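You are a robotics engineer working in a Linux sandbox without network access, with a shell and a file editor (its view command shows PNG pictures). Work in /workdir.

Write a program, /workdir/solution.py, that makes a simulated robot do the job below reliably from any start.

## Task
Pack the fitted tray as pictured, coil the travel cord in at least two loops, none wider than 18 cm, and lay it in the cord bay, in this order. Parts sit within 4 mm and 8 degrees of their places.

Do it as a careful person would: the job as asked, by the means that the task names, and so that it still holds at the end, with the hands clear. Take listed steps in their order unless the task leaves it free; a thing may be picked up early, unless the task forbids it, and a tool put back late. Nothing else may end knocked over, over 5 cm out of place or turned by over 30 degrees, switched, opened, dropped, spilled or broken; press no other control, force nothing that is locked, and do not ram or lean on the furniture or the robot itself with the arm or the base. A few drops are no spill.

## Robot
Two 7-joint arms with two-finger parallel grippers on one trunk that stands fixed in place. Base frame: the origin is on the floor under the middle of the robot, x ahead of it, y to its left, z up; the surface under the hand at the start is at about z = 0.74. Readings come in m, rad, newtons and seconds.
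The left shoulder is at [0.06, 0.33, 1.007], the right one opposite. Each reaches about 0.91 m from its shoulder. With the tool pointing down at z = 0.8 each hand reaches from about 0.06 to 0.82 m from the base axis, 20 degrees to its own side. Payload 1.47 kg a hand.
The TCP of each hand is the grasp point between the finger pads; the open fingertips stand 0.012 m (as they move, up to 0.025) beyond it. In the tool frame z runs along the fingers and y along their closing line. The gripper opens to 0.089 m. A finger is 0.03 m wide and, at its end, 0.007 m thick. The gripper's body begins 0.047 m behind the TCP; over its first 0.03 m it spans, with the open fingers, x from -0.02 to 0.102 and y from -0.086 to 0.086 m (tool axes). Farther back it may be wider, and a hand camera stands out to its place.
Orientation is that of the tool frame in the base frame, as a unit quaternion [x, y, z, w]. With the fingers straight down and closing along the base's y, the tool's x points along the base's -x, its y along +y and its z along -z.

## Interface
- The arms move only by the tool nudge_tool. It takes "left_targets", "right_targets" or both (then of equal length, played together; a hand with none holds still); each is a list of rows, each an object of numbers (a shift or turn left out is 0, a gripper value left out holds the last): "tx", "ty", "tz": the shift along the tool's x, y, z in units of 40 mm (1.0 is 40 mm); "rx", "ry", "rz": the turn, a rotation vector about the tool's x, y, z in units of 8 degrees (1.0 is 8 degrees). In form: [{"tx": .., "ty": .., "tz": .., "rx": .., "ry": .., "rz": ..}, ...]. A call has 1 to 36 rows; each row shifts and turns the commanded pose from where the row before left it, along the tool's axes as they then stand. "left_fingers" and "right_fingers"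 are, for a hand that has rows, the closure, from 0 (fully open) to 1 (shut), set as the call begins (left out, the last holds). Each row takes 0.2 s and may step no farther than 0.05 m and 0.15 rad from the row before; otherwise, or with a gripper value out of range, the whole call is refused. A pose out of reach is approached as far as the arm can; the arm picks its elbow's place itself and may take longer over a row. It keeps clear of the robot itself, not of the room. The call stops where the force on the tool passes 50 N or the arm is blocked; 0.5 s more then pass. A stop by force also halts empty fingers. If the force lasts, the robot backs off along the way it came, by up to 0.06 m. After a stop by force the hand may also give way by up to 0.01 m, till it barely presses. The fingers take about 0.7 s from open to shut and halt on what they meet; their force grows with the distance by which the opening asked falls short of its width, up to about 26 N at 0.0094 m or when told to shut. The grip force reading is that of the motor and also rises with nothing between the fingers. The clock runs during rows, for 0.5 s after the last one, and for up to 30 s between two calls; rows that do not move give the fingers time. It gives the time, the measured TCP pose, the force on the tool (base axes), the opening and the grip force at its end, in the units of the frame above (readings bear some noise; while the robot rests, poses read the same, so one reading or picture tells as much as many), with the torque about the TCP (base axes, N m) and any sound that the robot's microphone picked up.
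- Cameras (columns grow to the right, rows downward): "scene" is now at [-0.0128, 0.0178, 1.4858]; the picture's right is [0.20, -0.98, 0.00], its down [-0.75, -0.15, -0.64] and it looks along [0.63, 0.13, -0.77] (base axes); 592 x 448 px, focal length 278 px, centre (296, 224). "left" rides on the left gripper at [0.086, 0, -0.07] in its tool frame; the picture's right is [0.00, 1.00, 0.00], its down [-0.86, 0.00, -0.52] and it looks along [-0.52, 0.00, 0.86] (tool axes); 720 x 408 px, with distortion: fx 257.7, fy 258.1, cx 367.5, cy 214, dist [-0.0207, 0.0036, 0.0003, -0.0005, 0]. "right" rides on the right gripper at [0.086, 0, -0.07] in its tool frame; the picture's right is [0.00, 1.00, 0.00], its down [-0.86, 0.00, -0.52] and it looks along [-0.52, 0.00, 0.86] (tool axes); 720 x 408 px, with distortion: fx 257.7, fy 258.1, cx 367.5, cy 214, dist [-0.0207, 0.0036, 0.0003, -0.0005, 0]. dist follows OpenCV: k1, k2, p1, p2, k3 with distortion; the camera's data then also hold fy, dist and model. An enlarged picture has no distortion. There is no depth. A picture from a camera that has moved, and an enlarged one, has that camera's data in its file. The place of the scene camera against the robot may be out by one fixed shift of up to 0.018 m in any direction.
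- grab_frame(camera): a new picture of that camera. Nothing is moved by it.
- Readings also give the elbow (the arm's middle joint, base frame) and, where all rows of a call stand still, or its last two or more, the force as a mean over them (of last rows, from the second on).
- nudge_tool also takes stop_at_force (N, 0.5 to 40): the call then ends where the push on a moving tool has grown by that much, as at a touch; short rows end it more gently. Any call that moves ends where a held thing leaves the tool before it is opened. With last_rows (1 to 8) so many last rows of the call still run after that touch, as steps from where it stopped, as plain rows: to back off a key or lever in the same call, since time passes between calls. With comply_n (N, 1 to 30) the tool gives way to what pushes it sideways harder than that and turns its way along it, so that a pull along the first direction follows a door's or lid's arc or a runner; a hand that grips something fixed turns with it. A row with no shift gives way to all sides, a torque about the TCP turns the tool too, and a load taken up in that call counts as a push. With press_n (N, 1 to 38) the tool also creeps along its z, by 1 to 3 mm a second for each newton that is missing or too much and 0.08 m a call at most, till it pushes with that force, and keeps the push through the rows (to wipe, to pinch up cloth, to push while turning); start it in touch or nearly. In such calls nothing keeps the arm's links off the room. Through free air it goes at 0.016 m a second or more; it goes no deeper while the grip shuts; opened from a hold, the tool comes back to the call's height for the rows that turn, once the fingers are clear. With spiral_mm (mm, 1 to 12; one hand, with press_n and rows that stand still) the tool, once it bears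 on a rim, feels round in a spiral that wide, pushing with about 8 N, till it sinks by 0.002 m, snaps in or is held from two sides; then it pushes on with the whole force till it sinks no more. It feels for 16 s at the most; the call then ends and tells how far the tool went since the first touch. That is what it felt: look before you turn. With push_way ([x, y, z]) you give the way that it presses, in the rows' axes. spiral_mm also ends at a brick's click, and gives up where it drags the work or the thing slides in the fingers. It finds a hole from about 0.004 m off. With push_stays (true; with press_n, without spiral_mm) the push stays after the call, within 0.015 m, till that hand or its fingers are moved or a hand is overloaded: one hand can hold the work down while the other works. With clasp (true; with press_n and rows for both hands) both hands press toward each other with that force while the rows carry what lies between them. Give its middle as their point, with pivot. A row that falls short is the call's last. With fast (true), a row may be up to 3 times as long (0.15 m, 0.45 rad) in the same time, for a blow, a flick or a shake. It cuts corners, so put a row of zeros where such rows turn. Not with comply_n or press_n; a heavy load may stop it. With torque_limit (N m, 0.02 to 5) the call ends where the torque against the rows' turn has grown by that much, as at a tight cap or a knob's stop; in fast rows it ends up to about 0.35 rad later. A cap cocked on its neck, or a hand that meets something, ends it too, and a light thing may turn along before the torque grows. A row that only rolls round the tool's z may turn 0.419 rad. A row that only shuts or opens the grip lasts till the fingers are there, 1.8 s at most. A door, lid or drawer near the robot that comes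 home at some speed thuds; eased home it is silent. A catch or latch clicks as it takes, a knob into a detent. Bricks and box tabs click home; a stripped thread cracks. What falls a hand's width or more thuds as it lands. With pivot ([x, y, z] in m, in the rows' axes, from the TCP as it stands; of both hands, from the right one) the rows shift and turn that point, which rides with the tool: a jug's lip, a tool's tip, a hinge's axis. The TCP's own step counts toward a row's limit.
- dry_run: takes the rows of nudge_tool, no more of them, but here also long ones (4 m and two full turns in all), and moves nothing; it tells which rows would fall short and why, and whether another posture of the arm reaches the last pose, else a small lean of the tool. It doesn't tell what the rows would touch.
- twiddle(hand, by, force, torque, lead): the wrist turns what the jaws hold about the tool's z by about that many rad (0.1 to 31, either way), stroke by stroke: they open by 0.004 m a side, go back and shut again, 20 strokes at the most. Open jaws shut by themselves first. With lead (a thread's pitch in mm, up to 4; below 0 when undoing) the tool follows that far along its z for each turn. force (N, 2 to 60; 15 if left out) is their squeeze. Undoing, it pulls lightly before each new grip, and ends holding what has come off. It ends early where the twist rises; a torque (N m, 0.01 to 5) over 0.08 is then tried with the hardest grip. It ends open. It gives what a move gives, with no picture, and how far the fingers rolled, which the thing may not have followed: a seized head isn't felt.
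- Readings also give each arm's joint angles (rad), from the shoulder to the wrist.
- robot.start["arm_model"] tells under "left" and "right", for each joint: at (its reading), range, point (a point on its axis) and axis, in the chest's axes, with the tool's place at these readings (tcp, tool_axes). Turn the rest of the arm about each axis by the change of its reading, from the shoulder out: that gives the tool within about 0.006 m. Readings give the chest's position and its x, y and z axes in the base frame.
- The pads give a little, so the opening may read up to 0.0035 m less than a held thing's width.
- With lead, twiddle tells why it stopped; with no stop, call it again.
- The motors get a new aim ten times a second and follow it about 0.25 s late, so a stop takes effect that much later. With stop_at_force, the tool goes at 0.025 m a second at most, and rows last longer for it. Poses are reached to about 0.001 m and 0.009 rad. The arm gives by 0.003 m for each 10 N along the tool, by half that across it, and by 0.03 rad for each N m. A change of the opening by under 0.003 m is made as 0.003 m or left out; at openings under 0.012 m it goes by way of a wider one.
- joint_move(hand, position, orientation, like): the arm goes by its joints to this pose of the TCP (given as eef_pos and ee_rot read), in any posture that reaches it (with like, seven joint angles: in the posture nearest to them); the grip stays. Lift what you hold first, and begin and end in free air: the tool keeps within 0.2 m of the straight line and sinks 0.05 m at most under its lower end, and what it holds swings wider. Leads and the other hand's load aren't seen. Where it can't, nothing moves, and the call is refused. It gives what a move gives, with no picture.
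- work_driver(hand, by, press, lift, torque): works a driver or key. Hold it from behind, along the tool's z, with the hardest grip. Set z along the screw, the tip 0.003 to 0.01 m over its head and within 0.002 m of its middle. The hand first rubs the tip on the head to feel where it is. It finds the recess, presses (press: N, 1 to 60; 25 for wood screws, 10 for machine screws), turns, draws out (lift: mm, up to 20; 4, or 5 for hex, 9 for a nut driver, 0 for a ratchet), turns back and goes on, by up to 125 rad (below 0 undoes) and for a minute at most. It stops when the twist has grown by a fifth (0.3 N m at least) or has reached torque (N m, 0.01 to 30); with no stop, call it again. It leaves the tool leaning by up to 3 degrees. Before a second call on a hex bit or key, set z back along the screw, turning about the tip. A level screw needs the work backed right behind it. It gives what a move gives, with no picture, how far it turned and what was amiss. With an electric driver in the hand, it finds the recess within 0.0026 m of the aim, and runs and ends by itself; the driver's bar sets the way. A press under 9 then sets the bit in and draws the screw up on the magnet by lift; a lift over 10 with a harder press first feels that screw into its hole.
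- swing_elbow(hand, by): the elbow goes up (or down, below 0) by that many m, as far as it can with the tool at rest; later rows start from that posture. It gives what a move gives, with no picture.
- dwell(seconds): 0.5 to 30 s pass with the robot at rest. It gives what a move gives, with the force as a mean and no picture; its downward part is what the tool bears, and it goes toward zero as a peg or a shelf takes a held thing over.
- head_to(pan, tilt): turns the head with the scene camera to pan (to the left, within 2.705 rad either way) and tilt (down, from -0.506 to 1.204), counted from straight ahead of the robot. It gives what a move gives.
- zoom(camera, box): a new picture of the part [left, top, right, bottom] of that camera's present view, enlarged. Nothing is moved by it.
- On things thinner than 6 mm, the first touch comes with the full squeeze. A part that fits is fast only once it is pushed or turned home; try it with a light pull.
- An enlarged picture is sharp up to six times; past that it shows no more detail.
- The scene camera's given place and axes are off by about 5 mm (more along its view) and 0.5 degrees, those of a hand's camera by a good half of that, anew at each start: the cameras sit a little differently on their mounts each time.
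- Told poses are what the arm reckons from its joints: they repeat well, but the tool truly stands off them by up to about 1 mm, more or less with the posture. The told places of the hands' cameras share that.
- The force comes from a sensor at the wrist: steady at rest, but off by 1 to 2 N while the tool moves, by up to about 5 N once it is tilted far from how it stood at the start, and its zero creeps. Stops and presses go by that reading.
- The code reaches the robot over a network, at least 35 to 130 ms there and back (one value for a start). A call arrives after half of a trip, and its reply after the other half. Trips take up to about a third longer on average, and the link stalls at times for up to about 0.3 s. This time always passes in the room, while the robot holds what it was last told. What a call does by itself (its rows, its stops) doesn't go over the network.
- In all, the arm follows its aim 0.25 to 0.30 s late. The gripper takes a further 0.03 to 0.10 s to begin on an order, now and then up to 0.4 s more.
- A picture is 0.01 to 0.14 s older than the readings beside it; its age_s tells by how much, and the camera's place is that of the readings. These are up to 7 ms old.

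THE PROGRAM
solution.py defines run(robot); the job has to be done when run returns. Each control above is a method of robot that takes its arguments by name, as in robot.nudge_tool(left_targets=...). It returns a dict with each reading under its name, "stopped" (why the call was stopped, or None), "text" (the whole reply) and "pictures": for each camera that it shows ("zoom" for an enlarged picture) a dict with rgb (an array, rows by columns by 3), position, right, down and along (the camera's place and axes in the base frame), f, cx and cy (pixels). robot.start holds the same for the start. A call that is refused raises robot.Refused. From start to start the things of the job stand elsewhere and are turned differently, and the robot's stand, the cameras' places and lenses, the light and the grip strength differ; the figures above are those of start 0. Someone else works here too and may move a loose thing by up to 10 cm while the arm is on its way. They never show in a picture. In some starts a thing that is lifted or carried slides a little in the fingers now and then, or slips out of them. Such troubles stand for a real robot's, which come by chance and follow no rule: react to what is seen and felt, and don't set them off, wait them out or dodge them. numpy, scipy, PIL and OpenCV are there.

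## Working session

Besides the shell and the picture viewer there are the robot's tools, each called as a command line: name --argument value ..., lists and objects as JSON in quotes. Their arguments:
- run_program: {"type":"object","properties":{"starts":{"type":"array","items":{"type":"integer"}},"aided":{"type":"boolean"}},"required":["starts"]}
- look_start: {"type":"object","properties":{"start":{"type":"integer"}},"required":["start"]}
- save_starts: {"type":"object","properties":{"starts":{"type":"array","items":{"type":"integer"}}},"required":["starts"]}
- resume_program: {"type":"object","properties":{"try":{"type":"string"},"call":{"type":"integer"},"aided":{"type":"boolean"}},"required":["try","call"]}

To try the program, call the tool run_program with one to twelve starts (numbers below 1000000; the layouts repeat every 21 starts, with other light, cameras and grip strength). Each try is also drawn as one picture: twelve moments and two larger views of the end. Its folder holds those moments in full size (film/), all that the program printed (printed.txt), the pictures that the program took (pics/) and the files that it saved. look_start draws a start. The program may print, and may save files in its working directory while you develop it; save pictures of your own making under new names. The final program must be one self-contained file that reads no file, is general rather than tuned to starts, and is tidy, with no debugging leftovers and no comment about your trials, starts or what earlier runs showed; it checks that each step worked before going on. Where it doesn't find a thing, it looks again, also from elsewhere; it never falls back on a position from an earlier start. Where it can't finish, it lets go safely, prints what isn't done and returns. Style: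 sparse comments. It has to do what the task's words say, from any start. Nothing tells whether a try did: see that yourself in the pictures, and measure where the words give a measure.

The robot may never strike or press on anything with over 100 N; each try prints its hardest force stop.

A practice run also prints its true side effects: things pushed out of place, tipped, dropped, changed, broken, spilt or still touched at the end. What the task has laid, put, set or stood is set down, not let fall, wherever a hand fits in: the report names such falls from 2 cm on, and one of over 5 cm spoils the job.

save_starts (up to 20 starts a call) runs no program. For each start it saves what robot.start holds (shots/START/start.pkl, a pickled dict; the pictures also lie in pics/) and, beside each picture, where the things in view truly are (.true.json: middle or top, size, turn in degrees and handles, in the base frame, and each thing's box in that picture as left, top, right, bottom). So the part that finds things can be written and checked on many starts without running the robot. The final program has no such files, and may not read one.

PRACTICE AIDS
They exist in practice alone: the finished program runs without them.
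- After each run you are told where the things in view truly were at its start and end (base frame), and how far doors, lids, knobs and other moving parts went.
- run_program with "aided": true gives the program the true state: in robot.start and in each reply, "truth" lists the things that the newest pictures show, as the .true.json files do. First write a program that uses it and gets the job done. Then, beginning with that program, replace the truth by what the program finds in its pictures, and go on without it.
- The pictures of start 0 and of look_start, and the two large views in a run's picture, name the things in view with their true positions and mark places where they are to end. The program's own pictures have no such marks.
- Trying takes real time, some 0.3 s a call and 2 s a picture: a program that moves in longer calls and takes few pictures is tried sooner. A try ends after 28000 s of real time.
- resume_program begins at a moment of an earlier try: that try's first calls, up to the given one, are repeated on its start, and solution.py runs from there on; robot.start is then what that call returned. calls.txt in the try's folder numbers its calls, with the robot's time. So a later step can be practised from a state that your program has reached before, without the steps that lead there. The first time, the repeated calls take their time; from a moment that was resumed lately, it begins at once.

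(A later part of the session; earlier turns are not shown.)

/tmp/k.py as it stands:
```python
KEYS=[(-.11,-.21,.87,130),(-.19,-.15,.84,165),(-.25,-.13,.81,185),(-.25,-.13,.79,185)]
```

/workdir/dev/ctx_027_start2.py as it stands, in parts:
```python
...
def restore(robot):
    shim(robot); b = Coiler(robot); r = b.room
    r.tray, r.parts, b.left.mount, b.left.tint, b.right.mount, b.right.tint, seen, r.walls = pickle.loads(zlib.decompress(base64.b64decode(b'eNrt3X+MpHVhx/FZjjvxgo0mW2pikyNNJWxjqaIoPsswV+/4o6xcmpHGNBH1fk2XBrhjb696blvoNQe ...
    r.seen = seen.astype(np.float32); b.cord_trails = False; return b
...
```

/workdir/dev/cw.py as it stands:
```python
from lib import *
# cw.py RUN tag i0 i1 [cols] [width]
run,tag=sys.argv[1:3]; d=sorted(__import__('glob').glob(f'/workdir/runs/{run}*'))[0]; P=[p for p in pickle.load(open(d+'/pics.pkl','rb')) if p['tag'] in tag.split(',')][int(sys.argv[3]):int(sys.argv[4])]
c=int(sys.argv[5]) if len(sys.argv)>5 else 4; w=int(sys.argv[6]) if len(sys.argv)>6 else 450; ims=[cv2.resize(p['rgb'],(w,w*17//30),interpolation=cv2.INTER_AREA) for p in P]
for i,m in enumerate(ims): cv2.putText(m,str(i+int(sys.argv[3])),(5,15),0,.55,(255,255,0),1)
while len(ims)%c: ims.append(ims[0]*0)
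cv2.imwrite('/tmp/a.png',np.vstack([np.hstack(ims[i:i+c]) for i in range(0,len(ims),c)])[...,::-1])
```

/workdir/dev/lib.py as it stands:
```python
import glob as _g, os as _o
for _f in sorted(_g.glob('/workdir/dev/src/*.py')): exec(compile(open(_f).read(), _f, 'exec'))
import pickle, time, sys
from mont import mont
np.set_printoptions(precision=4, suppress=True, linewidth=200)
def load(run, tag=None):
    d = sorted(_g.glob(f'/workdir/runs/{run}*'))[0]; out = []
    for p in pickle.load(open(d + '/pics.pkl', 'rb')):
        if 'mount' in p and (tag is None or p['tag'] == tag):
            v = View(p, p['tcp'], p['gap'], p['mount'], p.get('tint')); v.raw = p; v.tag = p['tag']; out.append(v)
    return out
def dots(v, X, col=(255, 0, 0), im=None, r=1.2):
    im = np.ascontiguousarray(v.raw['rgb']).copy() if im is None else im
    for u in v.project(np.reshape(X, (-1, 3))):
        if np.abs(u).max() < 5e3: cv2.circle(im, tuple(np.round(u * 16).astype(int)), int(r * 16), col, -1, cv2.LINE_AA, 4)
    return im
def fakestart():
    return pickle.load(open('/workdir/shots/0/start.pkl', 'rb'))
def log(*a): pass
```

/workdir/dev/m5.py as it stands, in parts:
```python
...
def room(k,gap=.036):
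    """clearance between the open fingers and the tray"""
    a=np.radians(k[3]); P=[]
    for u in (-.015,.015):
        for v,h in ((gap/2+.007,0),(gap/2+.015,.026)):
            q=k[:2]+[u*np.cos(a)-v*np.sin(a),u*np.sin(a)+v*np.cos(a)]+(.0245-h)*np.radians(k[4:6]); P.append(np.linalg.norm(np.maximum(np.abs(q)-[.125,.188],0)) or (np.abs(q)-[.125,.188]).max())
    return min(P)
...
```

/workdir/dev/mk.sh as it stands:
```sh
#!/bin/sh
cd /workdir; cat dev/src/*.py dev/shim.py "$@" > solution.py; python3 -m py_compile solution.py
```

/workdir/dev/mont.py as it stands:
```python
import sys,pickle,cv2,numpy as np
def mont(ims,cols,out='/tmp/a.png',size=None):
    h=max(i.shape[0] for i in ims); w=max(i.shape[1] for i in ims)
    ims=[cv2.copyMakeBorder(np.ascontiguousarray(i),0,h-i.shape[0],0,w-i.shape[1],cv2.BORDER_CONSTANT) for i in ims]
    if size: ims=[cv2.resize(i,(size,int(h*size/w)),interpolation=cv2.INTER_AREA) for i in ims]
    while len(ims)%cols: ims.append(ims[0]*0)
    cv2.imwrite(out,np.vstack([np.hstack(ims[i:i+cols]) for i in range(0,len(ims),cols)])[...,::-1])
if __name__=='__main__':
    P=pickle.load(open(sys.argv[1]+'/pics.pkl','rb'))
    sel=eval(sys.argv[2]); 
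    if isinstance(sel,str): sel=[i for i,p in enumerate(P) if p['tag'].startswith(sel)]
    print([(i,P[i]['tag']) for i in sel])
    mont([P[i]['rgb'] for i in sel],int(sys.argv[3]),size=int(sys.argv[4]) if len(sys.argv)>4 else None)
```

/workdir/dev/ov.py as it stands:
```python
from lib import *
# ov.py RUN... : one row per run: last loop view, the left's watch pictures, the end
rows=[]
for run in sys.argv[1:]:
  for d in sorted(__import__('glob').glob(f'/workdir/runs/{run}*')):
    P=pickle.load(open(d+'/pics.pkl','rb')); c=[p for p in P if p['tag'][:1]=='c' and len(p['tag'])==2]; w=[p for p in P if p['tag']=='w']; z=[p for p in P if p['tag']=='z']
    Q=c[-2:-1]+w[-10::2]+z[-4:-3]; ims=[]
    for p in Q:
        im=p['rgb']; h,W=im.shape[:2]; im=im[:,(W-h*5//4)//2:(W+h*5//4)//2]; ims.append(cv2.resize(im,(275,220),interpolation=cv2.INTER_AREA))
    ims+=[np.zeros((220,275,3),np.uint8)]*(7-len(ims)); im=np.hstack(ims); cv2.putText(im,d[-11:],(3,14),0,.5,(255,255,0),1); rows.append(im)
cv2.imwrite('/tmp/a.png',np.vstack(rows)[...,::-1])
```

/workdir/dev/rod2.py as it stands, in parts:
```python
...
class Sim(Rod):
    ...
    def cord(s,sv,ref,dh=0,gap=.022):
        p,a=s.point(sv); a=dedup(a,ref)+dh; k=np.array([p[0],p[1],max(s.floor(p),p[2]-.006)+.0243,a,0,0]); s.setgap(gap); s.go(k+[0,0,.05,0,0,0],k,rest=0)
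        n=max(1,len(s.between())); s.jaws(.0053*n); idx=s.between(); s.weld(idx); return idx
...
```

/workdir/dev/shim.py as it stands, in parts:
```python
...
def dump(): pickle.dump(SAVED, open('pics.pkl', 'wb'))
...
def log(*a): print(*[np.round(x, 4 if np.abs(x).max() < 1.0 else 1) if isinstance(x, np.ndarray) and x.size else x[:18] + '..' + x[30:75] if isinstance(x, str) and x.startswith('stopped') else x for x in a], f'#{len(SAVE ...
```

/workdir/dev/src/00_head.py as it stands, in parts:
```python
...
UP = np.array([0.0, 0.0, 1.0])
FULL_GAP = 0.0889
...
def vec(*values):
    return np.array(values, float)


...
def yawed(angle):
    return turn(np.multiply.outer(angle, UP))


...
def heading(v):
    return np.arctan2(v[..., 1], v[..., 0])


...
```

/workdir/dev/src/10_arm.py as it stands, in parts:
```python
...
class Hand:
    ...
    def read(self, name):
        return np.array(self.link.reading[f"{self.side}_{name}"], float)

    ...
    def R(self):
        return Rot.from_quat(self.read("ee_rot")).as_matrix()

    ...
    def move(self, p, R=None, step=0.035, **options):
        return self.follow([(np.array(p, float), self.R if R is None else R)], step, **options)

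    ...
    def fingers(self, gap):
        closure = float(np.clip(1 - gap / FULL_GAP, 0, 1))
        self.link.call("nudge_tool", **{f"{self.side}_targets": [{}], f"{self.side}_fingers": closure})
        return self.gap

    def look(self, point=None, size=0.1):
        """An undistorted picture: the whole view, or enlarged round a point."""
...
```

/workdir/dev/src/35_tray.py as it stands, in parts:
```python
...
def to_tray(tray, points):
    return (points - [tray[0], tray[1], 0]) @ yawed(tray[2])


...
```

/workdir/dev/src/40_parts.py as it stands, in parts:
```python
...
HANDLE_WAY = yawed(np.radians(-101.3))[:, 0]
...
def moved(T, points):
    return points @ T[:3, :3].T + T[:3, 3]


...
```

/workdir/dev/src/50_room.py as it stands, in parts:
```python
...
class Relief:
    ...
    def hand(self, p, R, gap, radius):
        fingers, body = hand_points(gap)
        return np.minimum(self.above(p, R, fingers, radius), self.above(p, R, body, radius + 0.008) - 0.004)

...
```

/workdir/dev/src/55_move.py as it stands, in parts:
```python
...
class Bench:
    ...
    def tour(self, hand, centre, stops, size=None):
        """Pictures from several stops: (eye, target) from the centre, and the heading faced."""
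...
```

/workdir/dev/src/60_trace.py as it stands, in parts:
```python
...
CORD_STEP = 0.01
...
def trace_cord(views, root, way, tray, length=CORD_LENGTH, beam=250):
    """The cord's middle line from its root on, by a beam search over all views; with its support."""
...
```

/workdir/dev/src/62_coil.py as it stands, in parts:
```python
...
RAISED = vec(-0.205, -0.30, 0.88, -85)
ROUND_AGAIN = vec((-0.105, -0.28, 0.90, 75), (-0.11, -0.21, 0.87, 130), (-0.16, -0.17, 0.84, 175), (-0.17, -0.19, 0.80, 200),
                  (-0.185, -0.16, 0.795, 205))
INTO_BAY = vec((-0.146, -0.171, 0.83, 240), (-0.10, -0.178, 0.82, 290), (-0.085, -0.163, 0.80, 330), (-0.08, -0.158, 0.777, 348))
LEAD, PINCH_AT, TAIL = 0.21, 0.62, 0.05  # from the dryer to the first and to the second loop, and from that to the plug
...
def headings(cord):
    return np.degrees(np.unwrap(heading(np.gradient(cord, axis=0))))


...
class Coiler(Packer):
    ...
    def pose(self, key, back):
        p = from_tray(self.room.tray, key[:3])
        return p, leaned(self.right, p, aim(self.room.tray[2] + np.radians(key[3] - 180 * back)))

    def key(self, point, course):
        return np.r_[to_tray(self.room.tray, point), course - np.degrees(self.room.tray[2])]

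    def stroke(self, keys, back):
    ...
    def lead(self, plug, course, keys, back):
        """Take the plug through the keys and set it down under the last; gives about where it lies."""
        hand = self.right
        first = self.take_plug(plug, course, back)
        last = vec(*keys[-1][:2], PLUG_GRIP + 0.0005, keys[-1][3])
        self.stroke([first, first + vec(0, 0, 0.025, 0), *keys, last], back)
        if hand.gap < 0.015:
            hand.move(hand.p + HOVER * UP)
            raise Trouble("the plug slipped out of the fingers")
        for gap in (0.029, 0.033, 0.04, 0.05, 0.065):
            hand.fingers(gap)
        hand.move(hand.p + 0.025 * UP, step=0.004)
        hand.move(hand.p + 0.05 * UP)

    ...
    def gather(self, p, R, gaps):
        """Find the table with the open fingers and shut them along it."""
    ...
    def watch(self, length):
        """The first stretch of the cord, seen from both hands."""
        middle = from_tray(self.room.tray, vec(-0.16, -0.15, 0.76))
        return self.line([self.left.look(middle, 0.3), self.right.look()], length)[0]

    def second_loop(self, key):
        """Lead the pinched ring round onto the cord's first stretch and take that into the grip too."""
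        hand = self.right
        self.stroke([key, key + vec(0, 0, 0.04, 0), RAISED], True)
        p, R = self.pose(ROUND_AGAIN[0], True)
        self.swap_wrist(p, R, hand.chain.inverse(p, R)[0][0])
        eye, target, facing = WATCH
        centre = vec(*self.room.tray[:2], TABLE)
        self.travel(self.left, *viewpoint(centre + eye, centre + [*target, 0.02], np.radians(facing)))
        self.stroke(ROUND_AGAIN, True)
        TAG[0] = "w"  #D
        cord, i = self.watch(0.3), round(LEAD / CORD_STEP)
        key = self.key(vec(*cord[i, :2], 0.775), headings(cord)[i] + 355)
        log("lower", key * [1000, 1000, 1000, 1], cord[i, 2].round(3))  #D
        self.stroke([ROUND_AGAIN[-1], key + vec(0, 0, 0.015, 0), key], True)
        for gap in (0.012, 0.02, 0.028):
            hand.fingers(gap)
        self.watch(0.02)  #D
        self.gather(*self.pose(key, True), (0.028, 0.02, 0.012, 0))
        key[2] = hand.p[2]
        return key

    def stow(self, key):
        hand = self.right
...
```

View /tmp/a.png

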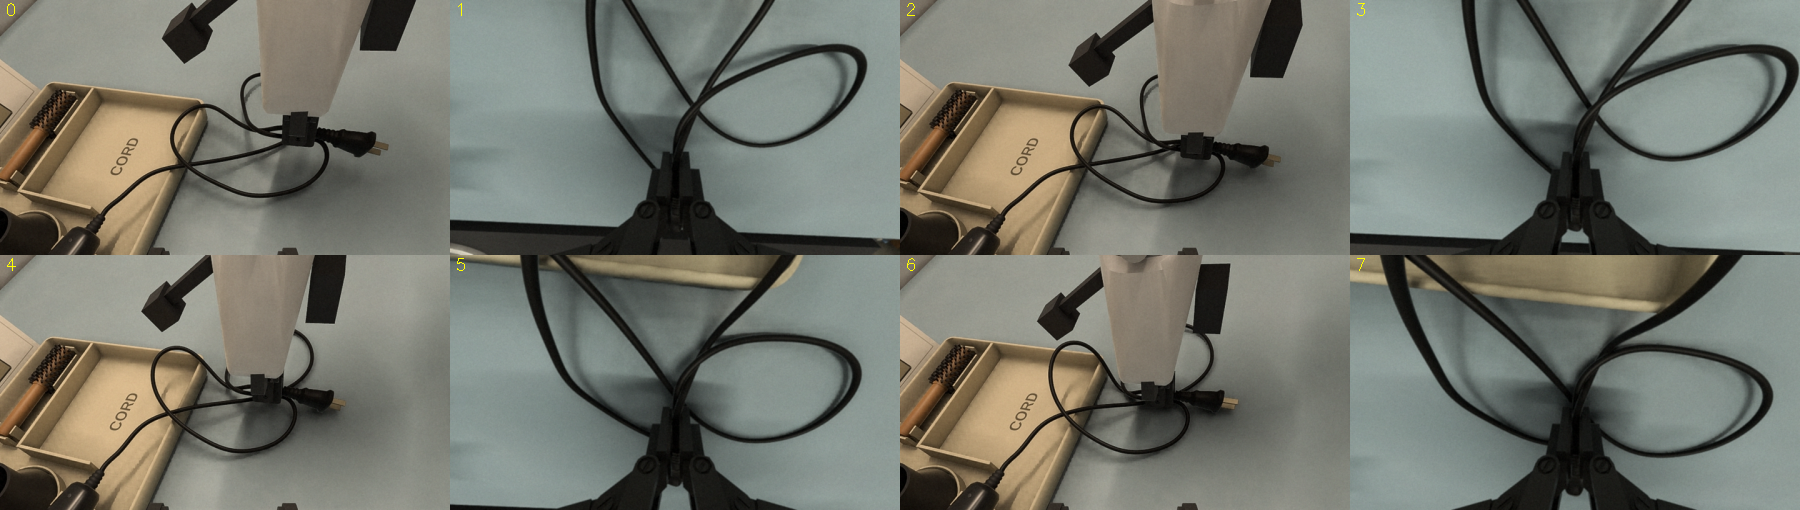

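```bash
cd /workdir; cat > dev/e_d5.py <<'EOF'
def run(robot):
    b = restore(robot); R, L = b.right, b.left; TAG[0] = 'w'
    def seen(): L.look(R.p - .04 * UP, .3); R.look()
    try:
        k = ROUND_AGAIN[0]; seen()
        for n in KEYS:
            n = vec(*n); b.stroke([k, n], True); k = n; seen()
    except Trouble as t: print('gave up', t)
    finally: dump()
EOF
echo "KEYS=[(-.11,-.21,.87,130),(-.15,-.18,.855,148),(-.19,-.15,.84,165),(-.22,-.14,.825,175),(-.25,-.13,.81,185)]" > /tmp/k.py; sh dev/mk.sh dev/ctx_027_start2.py dev/e_d5.py /tmp/k.py
```

```text
(no output)
```

resume_program --try "038_start2" --call 345 --aided true

```text
start 2: the program ran to its end; ended at 641 s after 17 calls; force stops 0; side effects: ds cord is still touched; picture: runs/040_start2/film.png
truly, at the start (base frame, m): blue travel dryer middle [0.731, 0.403, 0.761], turned -92.0 degrees; diffuser bowl middle [0.557, -0.265, 0.768], turned -88.0 degrees; styling nozzle middle [0.661, -0.195, 0.767], turned -99.0 degrees; plug adapter middle [0.889, -0.184, 0.76], turned 78.0 degrees; heat spray middle [0.707, -0.405, 0.775], turned -59.0 degrees; round brush middle [0.737, -0.246, 0.755], turned -88.0 degrees; heat spray cap middle [0.797, -0.196, 0.752], turned 58.0 degrees; travel cord middle [0.511, 0.208, 0.743]; cord bay top [0.586, -0.038, 0.745], turned -90.0 degrees; fitted tray middle [0.625, 0.06, 0.762], turned -90.0 degrees; filter cap middle [0.5, -0.58, 0.752], turned -90.0 degrees; lint filter middle [0.5, -0.49, 0.749], turned -90.0 degrees; fan rotor middle [0.6, -0.58, 0.753], turned -90.0 degrees; outlet grille middle [0.495, -0.9, 0.749], turned -90.0 degrees; motor carrier middle [0.6, -0.48, 0.752], turned -90.0 degrees
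truly, at the end (base frame, m): blue travel dryer middle [0.597, 0.148, 0.781], turned -90.0 degrees; diffuser bowl middle [0.636, 0.109, 0.773], turned -88.0 degrees; styling nozzle middle [0.716, 0.21, 0.772], turned -89.0 degrees; plug adapter middle [0.716, 0.145, 0.765], turned 90.0 degrees; heat spray middle [0.716, 0.088, 0.78], turned 16.0 degrees; round brush middle [0.712, -0.036, 0.76], turned -90.0 degrees; heat spray cap middle [0.717, 0.088, 0.809], turned 72.0 degrees; travel cord middle [0.437, -0.081, 0.766]; cord bay top [0.586, -0.038, 0.745], turned -90.0 degrees; travel dryer plug middle [0.325, -0.074, 0.788], turned 142.0 degrees; fitted tray middle [0.625, 0.06, 0.762], turned -90.0 degrees; lint filter middle [0.5, -0.49, 0.749], turned -90.0 degrees
```

```bash
cd /workdir; python3 dev/cw.py 040 w 0 12 4 450
```

```text
(no output)
```

View /tmp/a.png

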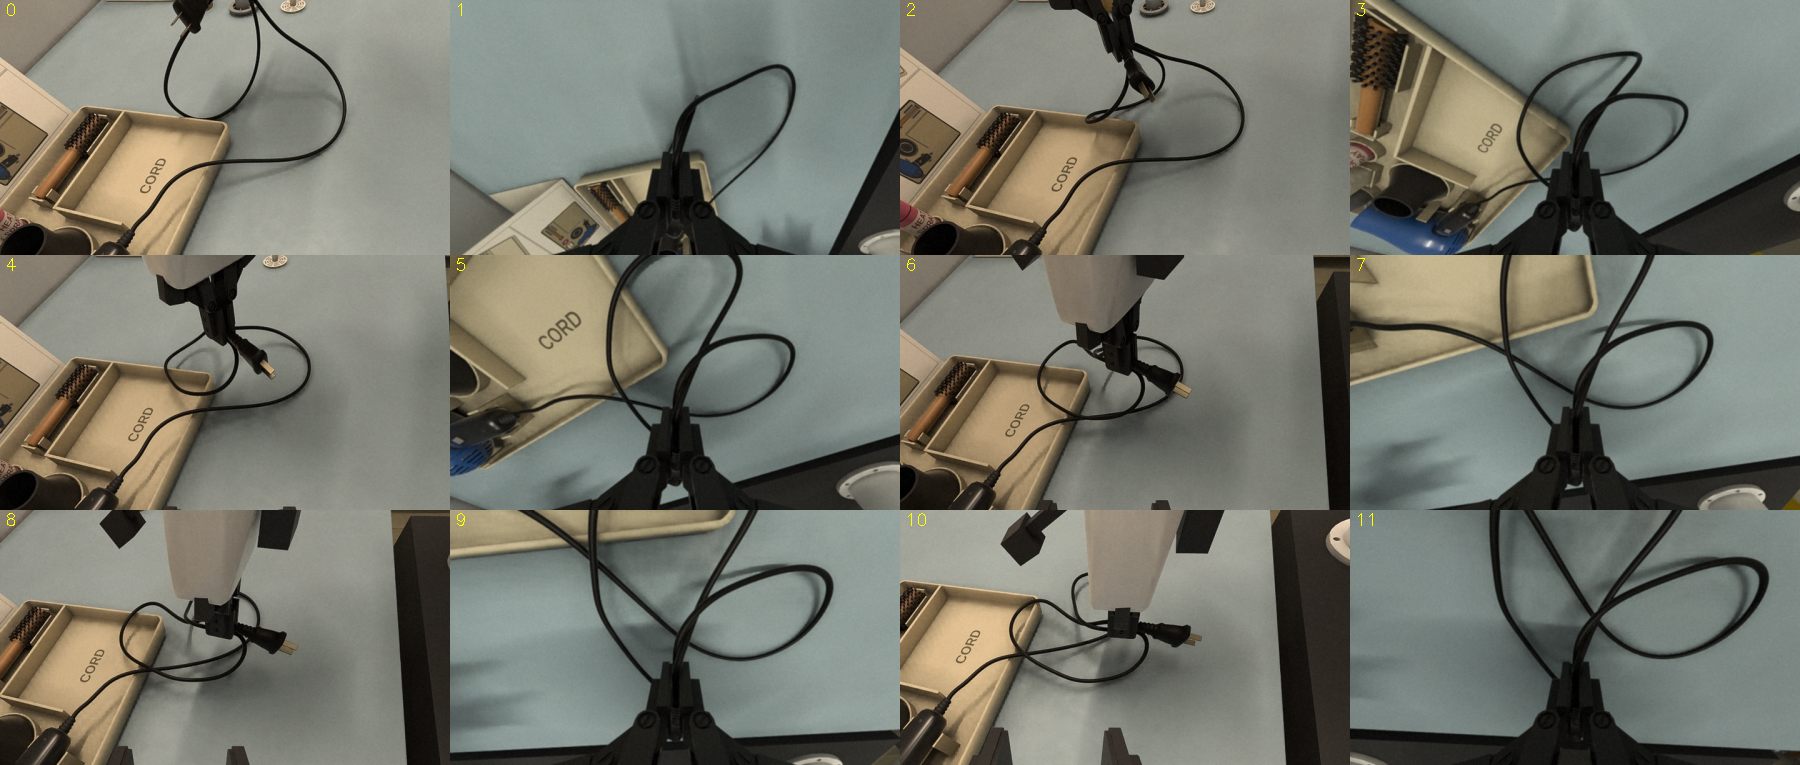

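```bash
cd /workdir; python3 - <<'EOF'
s=open('dev/src/62_coil.py').read()
a=s.index('ROUND_AGAIN = '); b=s.index('INTO_BAY')
s=s[:a]+'''ROUND_AGAIN = vec((-0.15, -0.31, 0.91, 75), (-0.06, -0.30, 0.83, 80), (-0.07, -0.225, 0.825, 120), (-0.14, -0.165, 0.825, 160),
                  (-0.24, -0.13, 0.81, 185), (-0.24, -0.13, 0.79, 185))
'''+s[b:]
s=s.replace('''        self.stroke(ROUND_AGAIN, True)
        TAG[0] = "w"  #D
''','''        TAG[0] = "w"  #D
        self.stroke(ROUND_AGAIN[:2], True); self.watch(0.02)  #D
        self.stroke(ROUND_AGAIN[1:], True)
''')
s=s.replace('''key = self.key(vec(*cord[i, :2], 0.775), headings(cord)[i] + 355)
        log("lower", key * [1000, 1000, 1000, 1], cord[i, 2].round(3))  #D
        self.stroke([ROUND_AGAIN[-1], key + vec(0, 0, 0.015, 0), key], True)''','''key = self.key(vec(*cord[i, :2], 0.775), np.clip(headings(cord)[i] + 340, 180, 205))
        log("lower", key * [1000, 1000, 1000, 1], cord[i, 2].round(3), headings(cord)[i].round())  #D
        self.stroke([ROUND_AGAIN[-1], key + vec(0, 0, 0.01, 0), key], True)''')
s=s.replace('''        self.stroke([first, first + vec(0, 0, 0.025, 0), *keys, last], back)
''','''        self.stroke([first, first + vec(0, 0, 0.025, 0), *keys, last + vec(0, 0, 0.012, 0)], back)
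        hand.move(*self.pose(last, back), step=0.002, stop_at_force=3)
''')
open('dev/src/62_coil.py','w').write(s)
s=open('dev/ov.py').read().replace("Q=c[-2:-1]+w[-10::2]+z[-4:-3]","Q=w[0::2]+z[-4:-3]")
open('dev/ov.py','w').write(s)
EOF
cat > dev/e_c2.py <<'EOF'
OVER_BAY = [((-0.04, -0.15, 0.27), (-0.04, -0.15), 90), ((-0.15, -0.15, 0.27), (-0.05, -0.15), 90), ((0.03, -0.15, 0.27), (-0.04, -0.15), 90), ((-0.12, -0.1, 0.27), (-0.11, -0.1), 0)]
def run(robot):
    b = restore(robot); R, L = b.right, b.left
    try:
        b.stow(b.second_loop(b.key(R.p, np.degrees(heading(R.R[:, 0])) - 180)))
        TAG[0] = 'z'; R.fingers(0); b.tour(R, b.room.tray, OVER_BAY, .4)
    except Trouble as t: print('gave up', t)
    finally: dump()
EOF
sh dev/mk.sh dev/ctx_027_start2.py dev/e_c2.py
```

```text
(no output)
```

resume_program --try "038_start2" --call 333 --aided true

```text
start 2: the program ran to its end; ended at 673 s after 53 calls; force stops 0; side effects: none; picture: runs/041_start2/film.png
truly, at the start (base frame, m): blue travel dryer middle [0.731, 0.403, 0.761], turned -92.0 degrees; diffuser bowl middle [0.557, -0.265, 0.768], turned -88.0 degrees; styling nozzle middle [0.661, -0.195, 0.767], turned -99.0 degrees; plug adapter middle [0.889, -0.184, 0.76], turned 78.0 degrees; heat spray middle [0.707, -0.405, 0.775], turned -59.0 degrees; round brush middle [0.737, -0.246, 0.755], turned -88.0 degrees; heat spray cap middle [0.797, -0.196, 0.752], turned 58.0 degrees; travel cord middle [0.511, 0.208, 0.743]; cord bay top [0.586, -0.038, 0.745], turned -90.0 degrees; fitted tray middle [0.625, 0.06, 0.762], turned -90.0 degrees; filter cap middle [0.5, -0.58, 0.752], turned -90.0 degrees; lint filter middle [0.5, -0.49, 0.749], turned -90.0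 degrees; fan rotor middle [0.6, -0.58, 0.753], turned -90.0 degrees; outlet grille middle [0.495, -0.9, 0.749], turned -90.0 degrees; motor carrier middle [0.6, -0.48, 0.752], turned -90.0 degrees
truly, at the end (base frame, m): blue travel dryer middle [0.596, 0.145, 0.781], turned -89.0 degrees; diffuser bowl middle [0.635, 0.106, 0.773], turned -88.0 degrees; styling nozzle middle [0.715, 0.208, 0.772], turned -89.0 degrees; plug adapter middle [0.716, 0.143, 0.765], turned 90.0 degrees; heat spray middle [0.716, 0.086, 0.78], turned 16.0 degrees; round brush middle [0.712, -0.038, 0.761], turned -90.0 degrees; heat spray cap middle [0.716, 0.086, 0.809], turned 72.0 degrees; travel cord middle [0.56, -0.077, 0.763]; cord bay top [0.586, -0.04, 0.745], turned -90.0 degrees; travel dryer plug middle [0.604, -0.144, 0.778], turned -119.0 degrees; fitted tray middle [0.625, 0.058, 0.762], turned -90.0 degrees; packing leaflet middle [0.877, 0.083, 0.873], turned -89.0 degrees
```

```bash
cd /workdir; grep -v "^stroke None" runs/041*/log.txt | cut -c1-170; python3 dev/cw.py 041 w,z 0 13 4 450
```

```text
lower [-202.2 -147.8  775.   195.2] 0.754 -145.0 #4
touch 0.745 #6
pinch 0.0043 27.6 #6
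lead [31.3  9.6 66.8] #8
```

View /tmp/a.png

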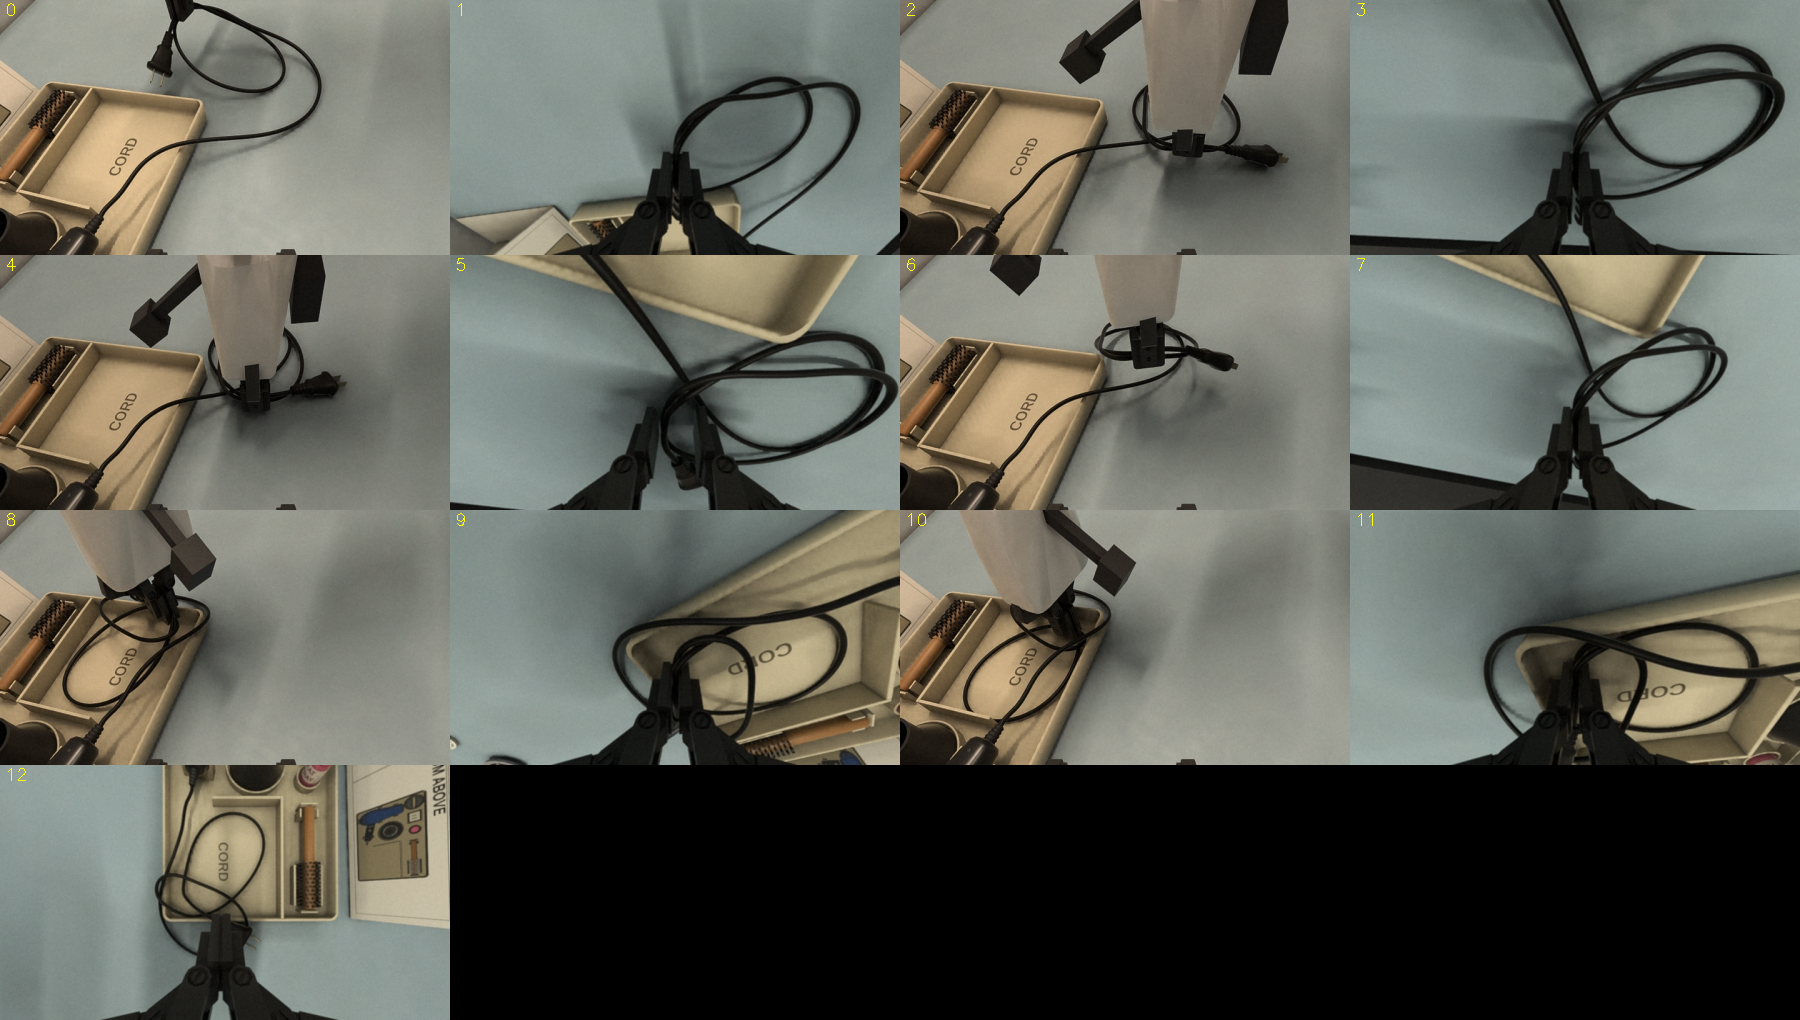

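```bash
cd /workdir; cat > dev/t_low.py <<'EOF'
from lib import *
run=sys.argv[1]; st=sorted(__import__('glob').glob(f'/workdir/runs/{run}*'))[0].split('start')[-1]; tray,parts=pickle.load(open(f'/workdir/runs/027_start{st}/room.pkl','rb'))[:2]
V=load(run,'w'); ims=[]
for i in eval(sys.argv[2]+','):
    vs=V[i:i+2]; d=parts['dryer']; c,s=trace_cord(vs,moved(d,vec(.054,0,0)+.136*HANDLE_WAY),d[:3,:3]@HANDLE_WAY,tray*[1,1,0],.32); R=vs[1]
    print(to_tray(tray,R.tcp)*1000,np.c_[to_tray(tray,c)[15:31:3]*1000,headings(c)[15:31:3]+360].round().astype(int).tolist(),'\n  hand frame',((c[15:31:3]-R.tcp)@R.tool*1000).round().astype(int).tolist())
    ims+=[cv2.resize(dots(v,c,r=2),(600,340),interpolation=cv2.INTER_AREA) for v in vs]
cv2.imwrite('/tmp/a.png',np.vstack([np.hstack(ims[0::2]),np.hstack(ims[1::2])])[...,::-1])
EOF
python3 dev/t_low.py 041 2,4,6
```

```text
[-241.6533 -130.6836  791.    ] [[-152, -118, 767, 210], [-177, -133, 760, 210], [-202, -148, 754, 215], [-225, -166, 746, 220], [-245, -187, 741, 236], [-256, -215, 741, 256]] 
  hand frame [[91, -4, 24], [65, 9, 30], [38, 21, 37], [14, 36, 45], [-8, 56, 50], [-22, 82, 50]]
[-201.2485 -147.6722  775.7   ] [[-142, -124, 765, 223], [-163, -143, 755, 215], [-188, -156, 745, 200], [-217, -162, 742, 187], [-247, -166, 746, 192], [-273, -179, 743, 215]] 
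  hand frame [[63, -7, 11], [38, 5, 21], [10, 11, 30], [-20, 10, 34], [-49, 6, 29], [-78, 11, 32]]
[-195.3485 -147.6706  829.9   ] [[-139, -128, 770, 220], [-162, -146, 763, 218], [-184, -165, 757, 226], [-201, -188, 750, 241], [-212, -215, 744, 259], [-211, -245, 743, 285]] 
  hand frame [[59, 1, 61], [31, 10, 67], [4, 20, 73], [-21, 36, 79], [-40, 58, 86], [-49, 86, 87]]
```

View /tmp/a.png

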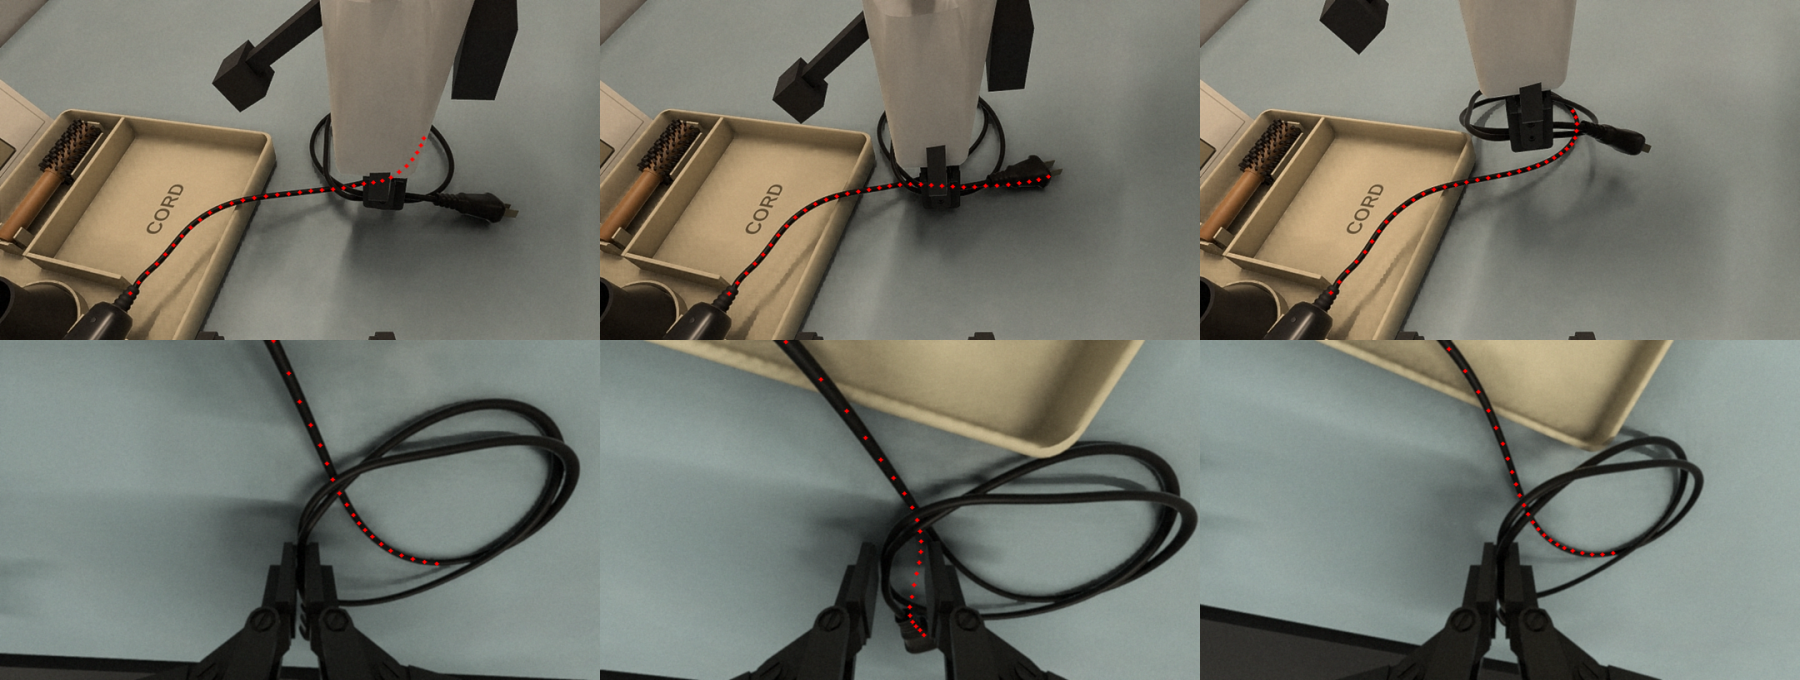

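```bash
cd /workdir; python3 - <<'EOF'
s=open('dev/src/62_coil.py').read()
a=s.index('        cord, i = self.watch(0.3)'); b=s.index('        key[2] = hand.p[2]\n        return key\n\n    def stow')
s=s[:a]+'''        key = ROUND_AGAIN[-1]
        inward = yawed(np.radians(key[3]))[:, 1]
        for z in (0.785, 0.777):
            cord = self.watch(LEAD + 0.04)
            last, key = key, self.key(vec(*cord[round(LEAD / CORD_STEP), :2], z) - 0.018 * inward, key[3])
            log("lower", key * [1000, 1000, 1000, 1], ((cord[18::3] - hand.p) @ hand.R * 1000).round().astype(int).tolist())  #D
            self.stroke([last, key], True)
        for u in (0.2, 0.4, 0.7, 1):
            p, R = self.pose(key + u * vec(*0.016 * inward, 12), True)
            hand.move(p, R, right_fingers=1 - 0.054 * u / FULL_GAP)
        key += vec(*0.016 * inward, 12)
        self.watch(0.02)  #D
        self.gather(p, R, (0.054, 0.044, 0.034, 0.024, 0.014, 0))
'''+s[b:]
s=s.replace('''        self.stroke(ROUND_AGAIN[:2], True); self.watch(0.02)  #D
        self.stroke(ROUND_AGAIN[1:], True)
''','''        self.stroke(ROUND_AGAIN, True)
''').replace("(-0.24, -0.13, 0.81, 185), (-0.24, -0.13, 0.79, 185))","(-0.25, -0.125, 0.81, 185), (-0.25, -0.125, 0.79, 185))")
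open('dev/src/62_coil.py','w').write(s)
EOF
sh dev/mk.sh dev/ctx_027_start2.py dev/e_c2.py
```

```text
(no output)
```

resume_program --try "038_start2" --call 333 --aided true

```text
start 2: the program ran to its end; ended at 685 s after 56 calls; force stops 0; side effects: none; picture: runs/042_start2/film.png
truly, at the start (base frame, m): blue travel dryer middle [0.731, 0.403, 0.761], turned -92.0 degrees; diffuser bowl middle [0.557, -0.265, 0.768], turned -88.0 degrees; styling nozzle middle [0.661, -0.195, 0.767], turned -99.0 degrees; plug adapter middle [0.889, -0.184, 0.76], turned 78.0 degrees; heat spray middle [0.707, -0.405, 0.775], turned -59.0 degrees; round brush middle [0.737, -0.246, 0.755], turned -88.0 degrees; heat spray cap middle [0.797, -0.196, 0.752], turned 58.0 degrees; travel cord middle [0.511, 0.208, 0.743]; cord bay top [0.586, -0.038, 0.745], turned -90.0 degrees; fitted tray middle [0.625, 0.06, 0.762], turned -90.0 degrees; filter cap middle [0.5, -0.58, 0.752], turned -90.0 degrees; lint filter middle [0.5, -0.49, 0.749], turned -90.0 degrees; fan rotor middle [0.6, -0.58, 0.753], turned -90.0 degrees; outlet grille middle [0.495, -0.9, 0.749], turned -90.0 degrees; motor carrier middle [0.6, -0.48, 0.752], turned -90.0 degrees
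truly, at the end (base frame, m): blue travel dryer middle [0.601, 0.21, 0.781], turned -93.0 degrees; diffuser bowl middle [0.636, 0.167, 0.773], turned -93.0 degrees; styling nozzle middle [0.725, 0.262, 0.772], turned -94.0 degrees; plug adapter middle [0.72, 0.198, 0.765], turned 85.0 degrees; heat spray middle [0.715, 0.141, 0.78], turned 11.0 degrees; round brush middle [0.699, 0.018, 0.761], turned -95.0 degrees; heat spray cap middle [0.715, 0.141, 0.809], turned 67.0 degrees; travel cord middle [0.454, -0.101, 0.75]; cord bay top [0.575, 0.026, 0.745], turned -95.0 degrees; travel dryer plug middle [0.408, -0.104, 0.75], turned 96.0 degrees; fitted tray middle [0.622, 0.121, 0.762], turned -95.0 degrees; packing leaflet middle [0.877, 0.083, 0.873], turned -89.0 degrees
```

```bash
cd /workdir; grep -v "^stroke None" runs/042*/log.txt | cut -c1-170; python3 dev/cw.py 042 w,z 1 13 4 450
```

```text
lower [   2.4 -140.4  785.   185. ] [[224, 44, 37], [250, 55, 43], [279, 46, 43]] #2
lower [-159.9 -161.1  777.   185. ] [[-162, -4, 33], [-163, 25, 40], [-155, 54, 44]] #4
touch 0.7496 #6
pinch 0.0 22.5 #6
lead [166.3  -1.4  66.3] #8
```

View /tmp/a.png

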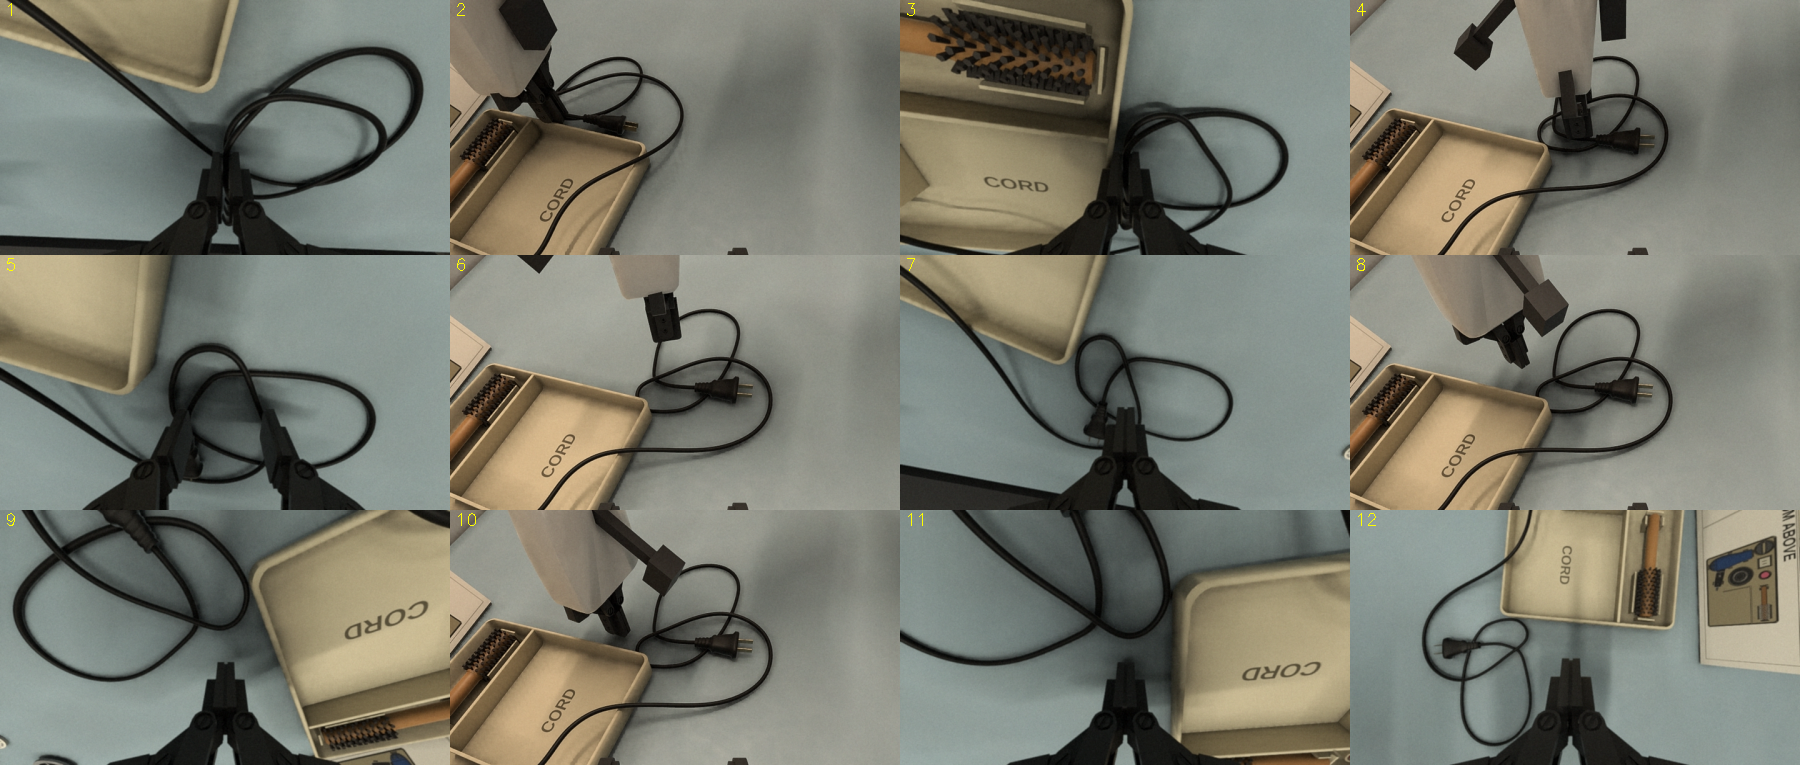

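```bash
cd /workdir; python3 dev/t_low.py 042 0
```

```text
[-250.0546 -125.8859  789.9   ] [[-43, -133, 767, 313], [-24, -150, 752, 326], [4, -158, 746, 365], [29, -143, 746, 416], [37, -115, 746, 447], [35, -85, 746, 455]] 
  hand frame [[206, 25, 22], [224, 44, 37], [250, 55, 43], [276, 42, 43], [287, 14, 43], [288, -16, 43]]
```

View /tmp/a.png

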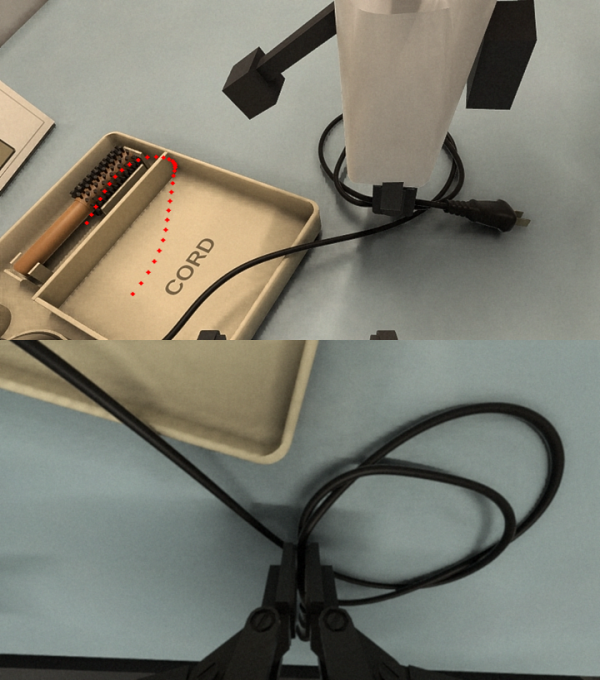

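```bash
cd /workdir; ls runs/042_start2/film | head -20; sed -n '334,352p' runs/042*/calls.txt | tr '\n' ';'; head -5 runs/042*/log.txt | cut -c1-200; python3 - <<'EOF'
import cv2,glob,numpy as np
F=sorted(glob.glob('/workdir/runs/042_start2/film/*')); print(cv2.imread(F[0]).shape)
ims=[cv2.resize(cv2.imread(f),(600,450)) for f in F[:6]]
cv2.imwrite('/tmp/a.png',np.vstack([np.hstack(ims[:3]),np.hstack(ims[3:])]))
EOF
```

```text
00_604s.png
01_604s.png
02_638s.png
03_638s.png
04_638s.png
05_638s.png
06_674s.png
07_674s.png
08_674s.png
09_674s.png
10_685s.png
11_685s.png
334 607.7 s nudge_tool;335 608.9 s joint_move;336 610.1 s joint_move;337 611.3 s joint_move;338 612.4 s joint_move;339 613.6 s joint_move;340 614.8 s joint_move;341 616.0 s joint_move;342 617.1 s joint_move;343 618.3 s joint_move;344 620.3 s joint_move;345 624.2 s joint_move;346 630.6 s nudge_tool;347 630.7 s zoom;348 630.9 s zoom;349 635.0 s nudge_tool;350 635.1 s zoom;351 635.2 s zoom;352 637.7 s nudge_tool;stroke None [ -0.2  -0.3   0.9 -85. ] [0.0942 0.6267 0.6   ] 0.1 [-0.2  0.3  0.5  2.   3.  -0.9  1.9] 0.0048 #0
stroke None [ -0.2  -0.1   0.8 185. ] [-0.0549 -0.8859 -0.1   ] 0.3 [ 0.3  0.2  0.4  2.5 -0.1  0.6  0.7] 0.0043 #0
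lower [   2.4 -140.4  785.   185. ] [[224, 44, 37], [250, 55, 43], [279, 46, 43]] #2
stroke None [  0.   -0.1   0.8 185. ] [-0.9  0.7  2.1] 0.4 [ 0.2  0.7  0.3  1.6 -0.2  0.9  0.5] 0.0043 #2
lower [-159.9 -161.1  777.   185. ] [[-162, -4, 33], [-163, 25, 40], [-155, 54, 44]] #4
(400, 640, 3)
```

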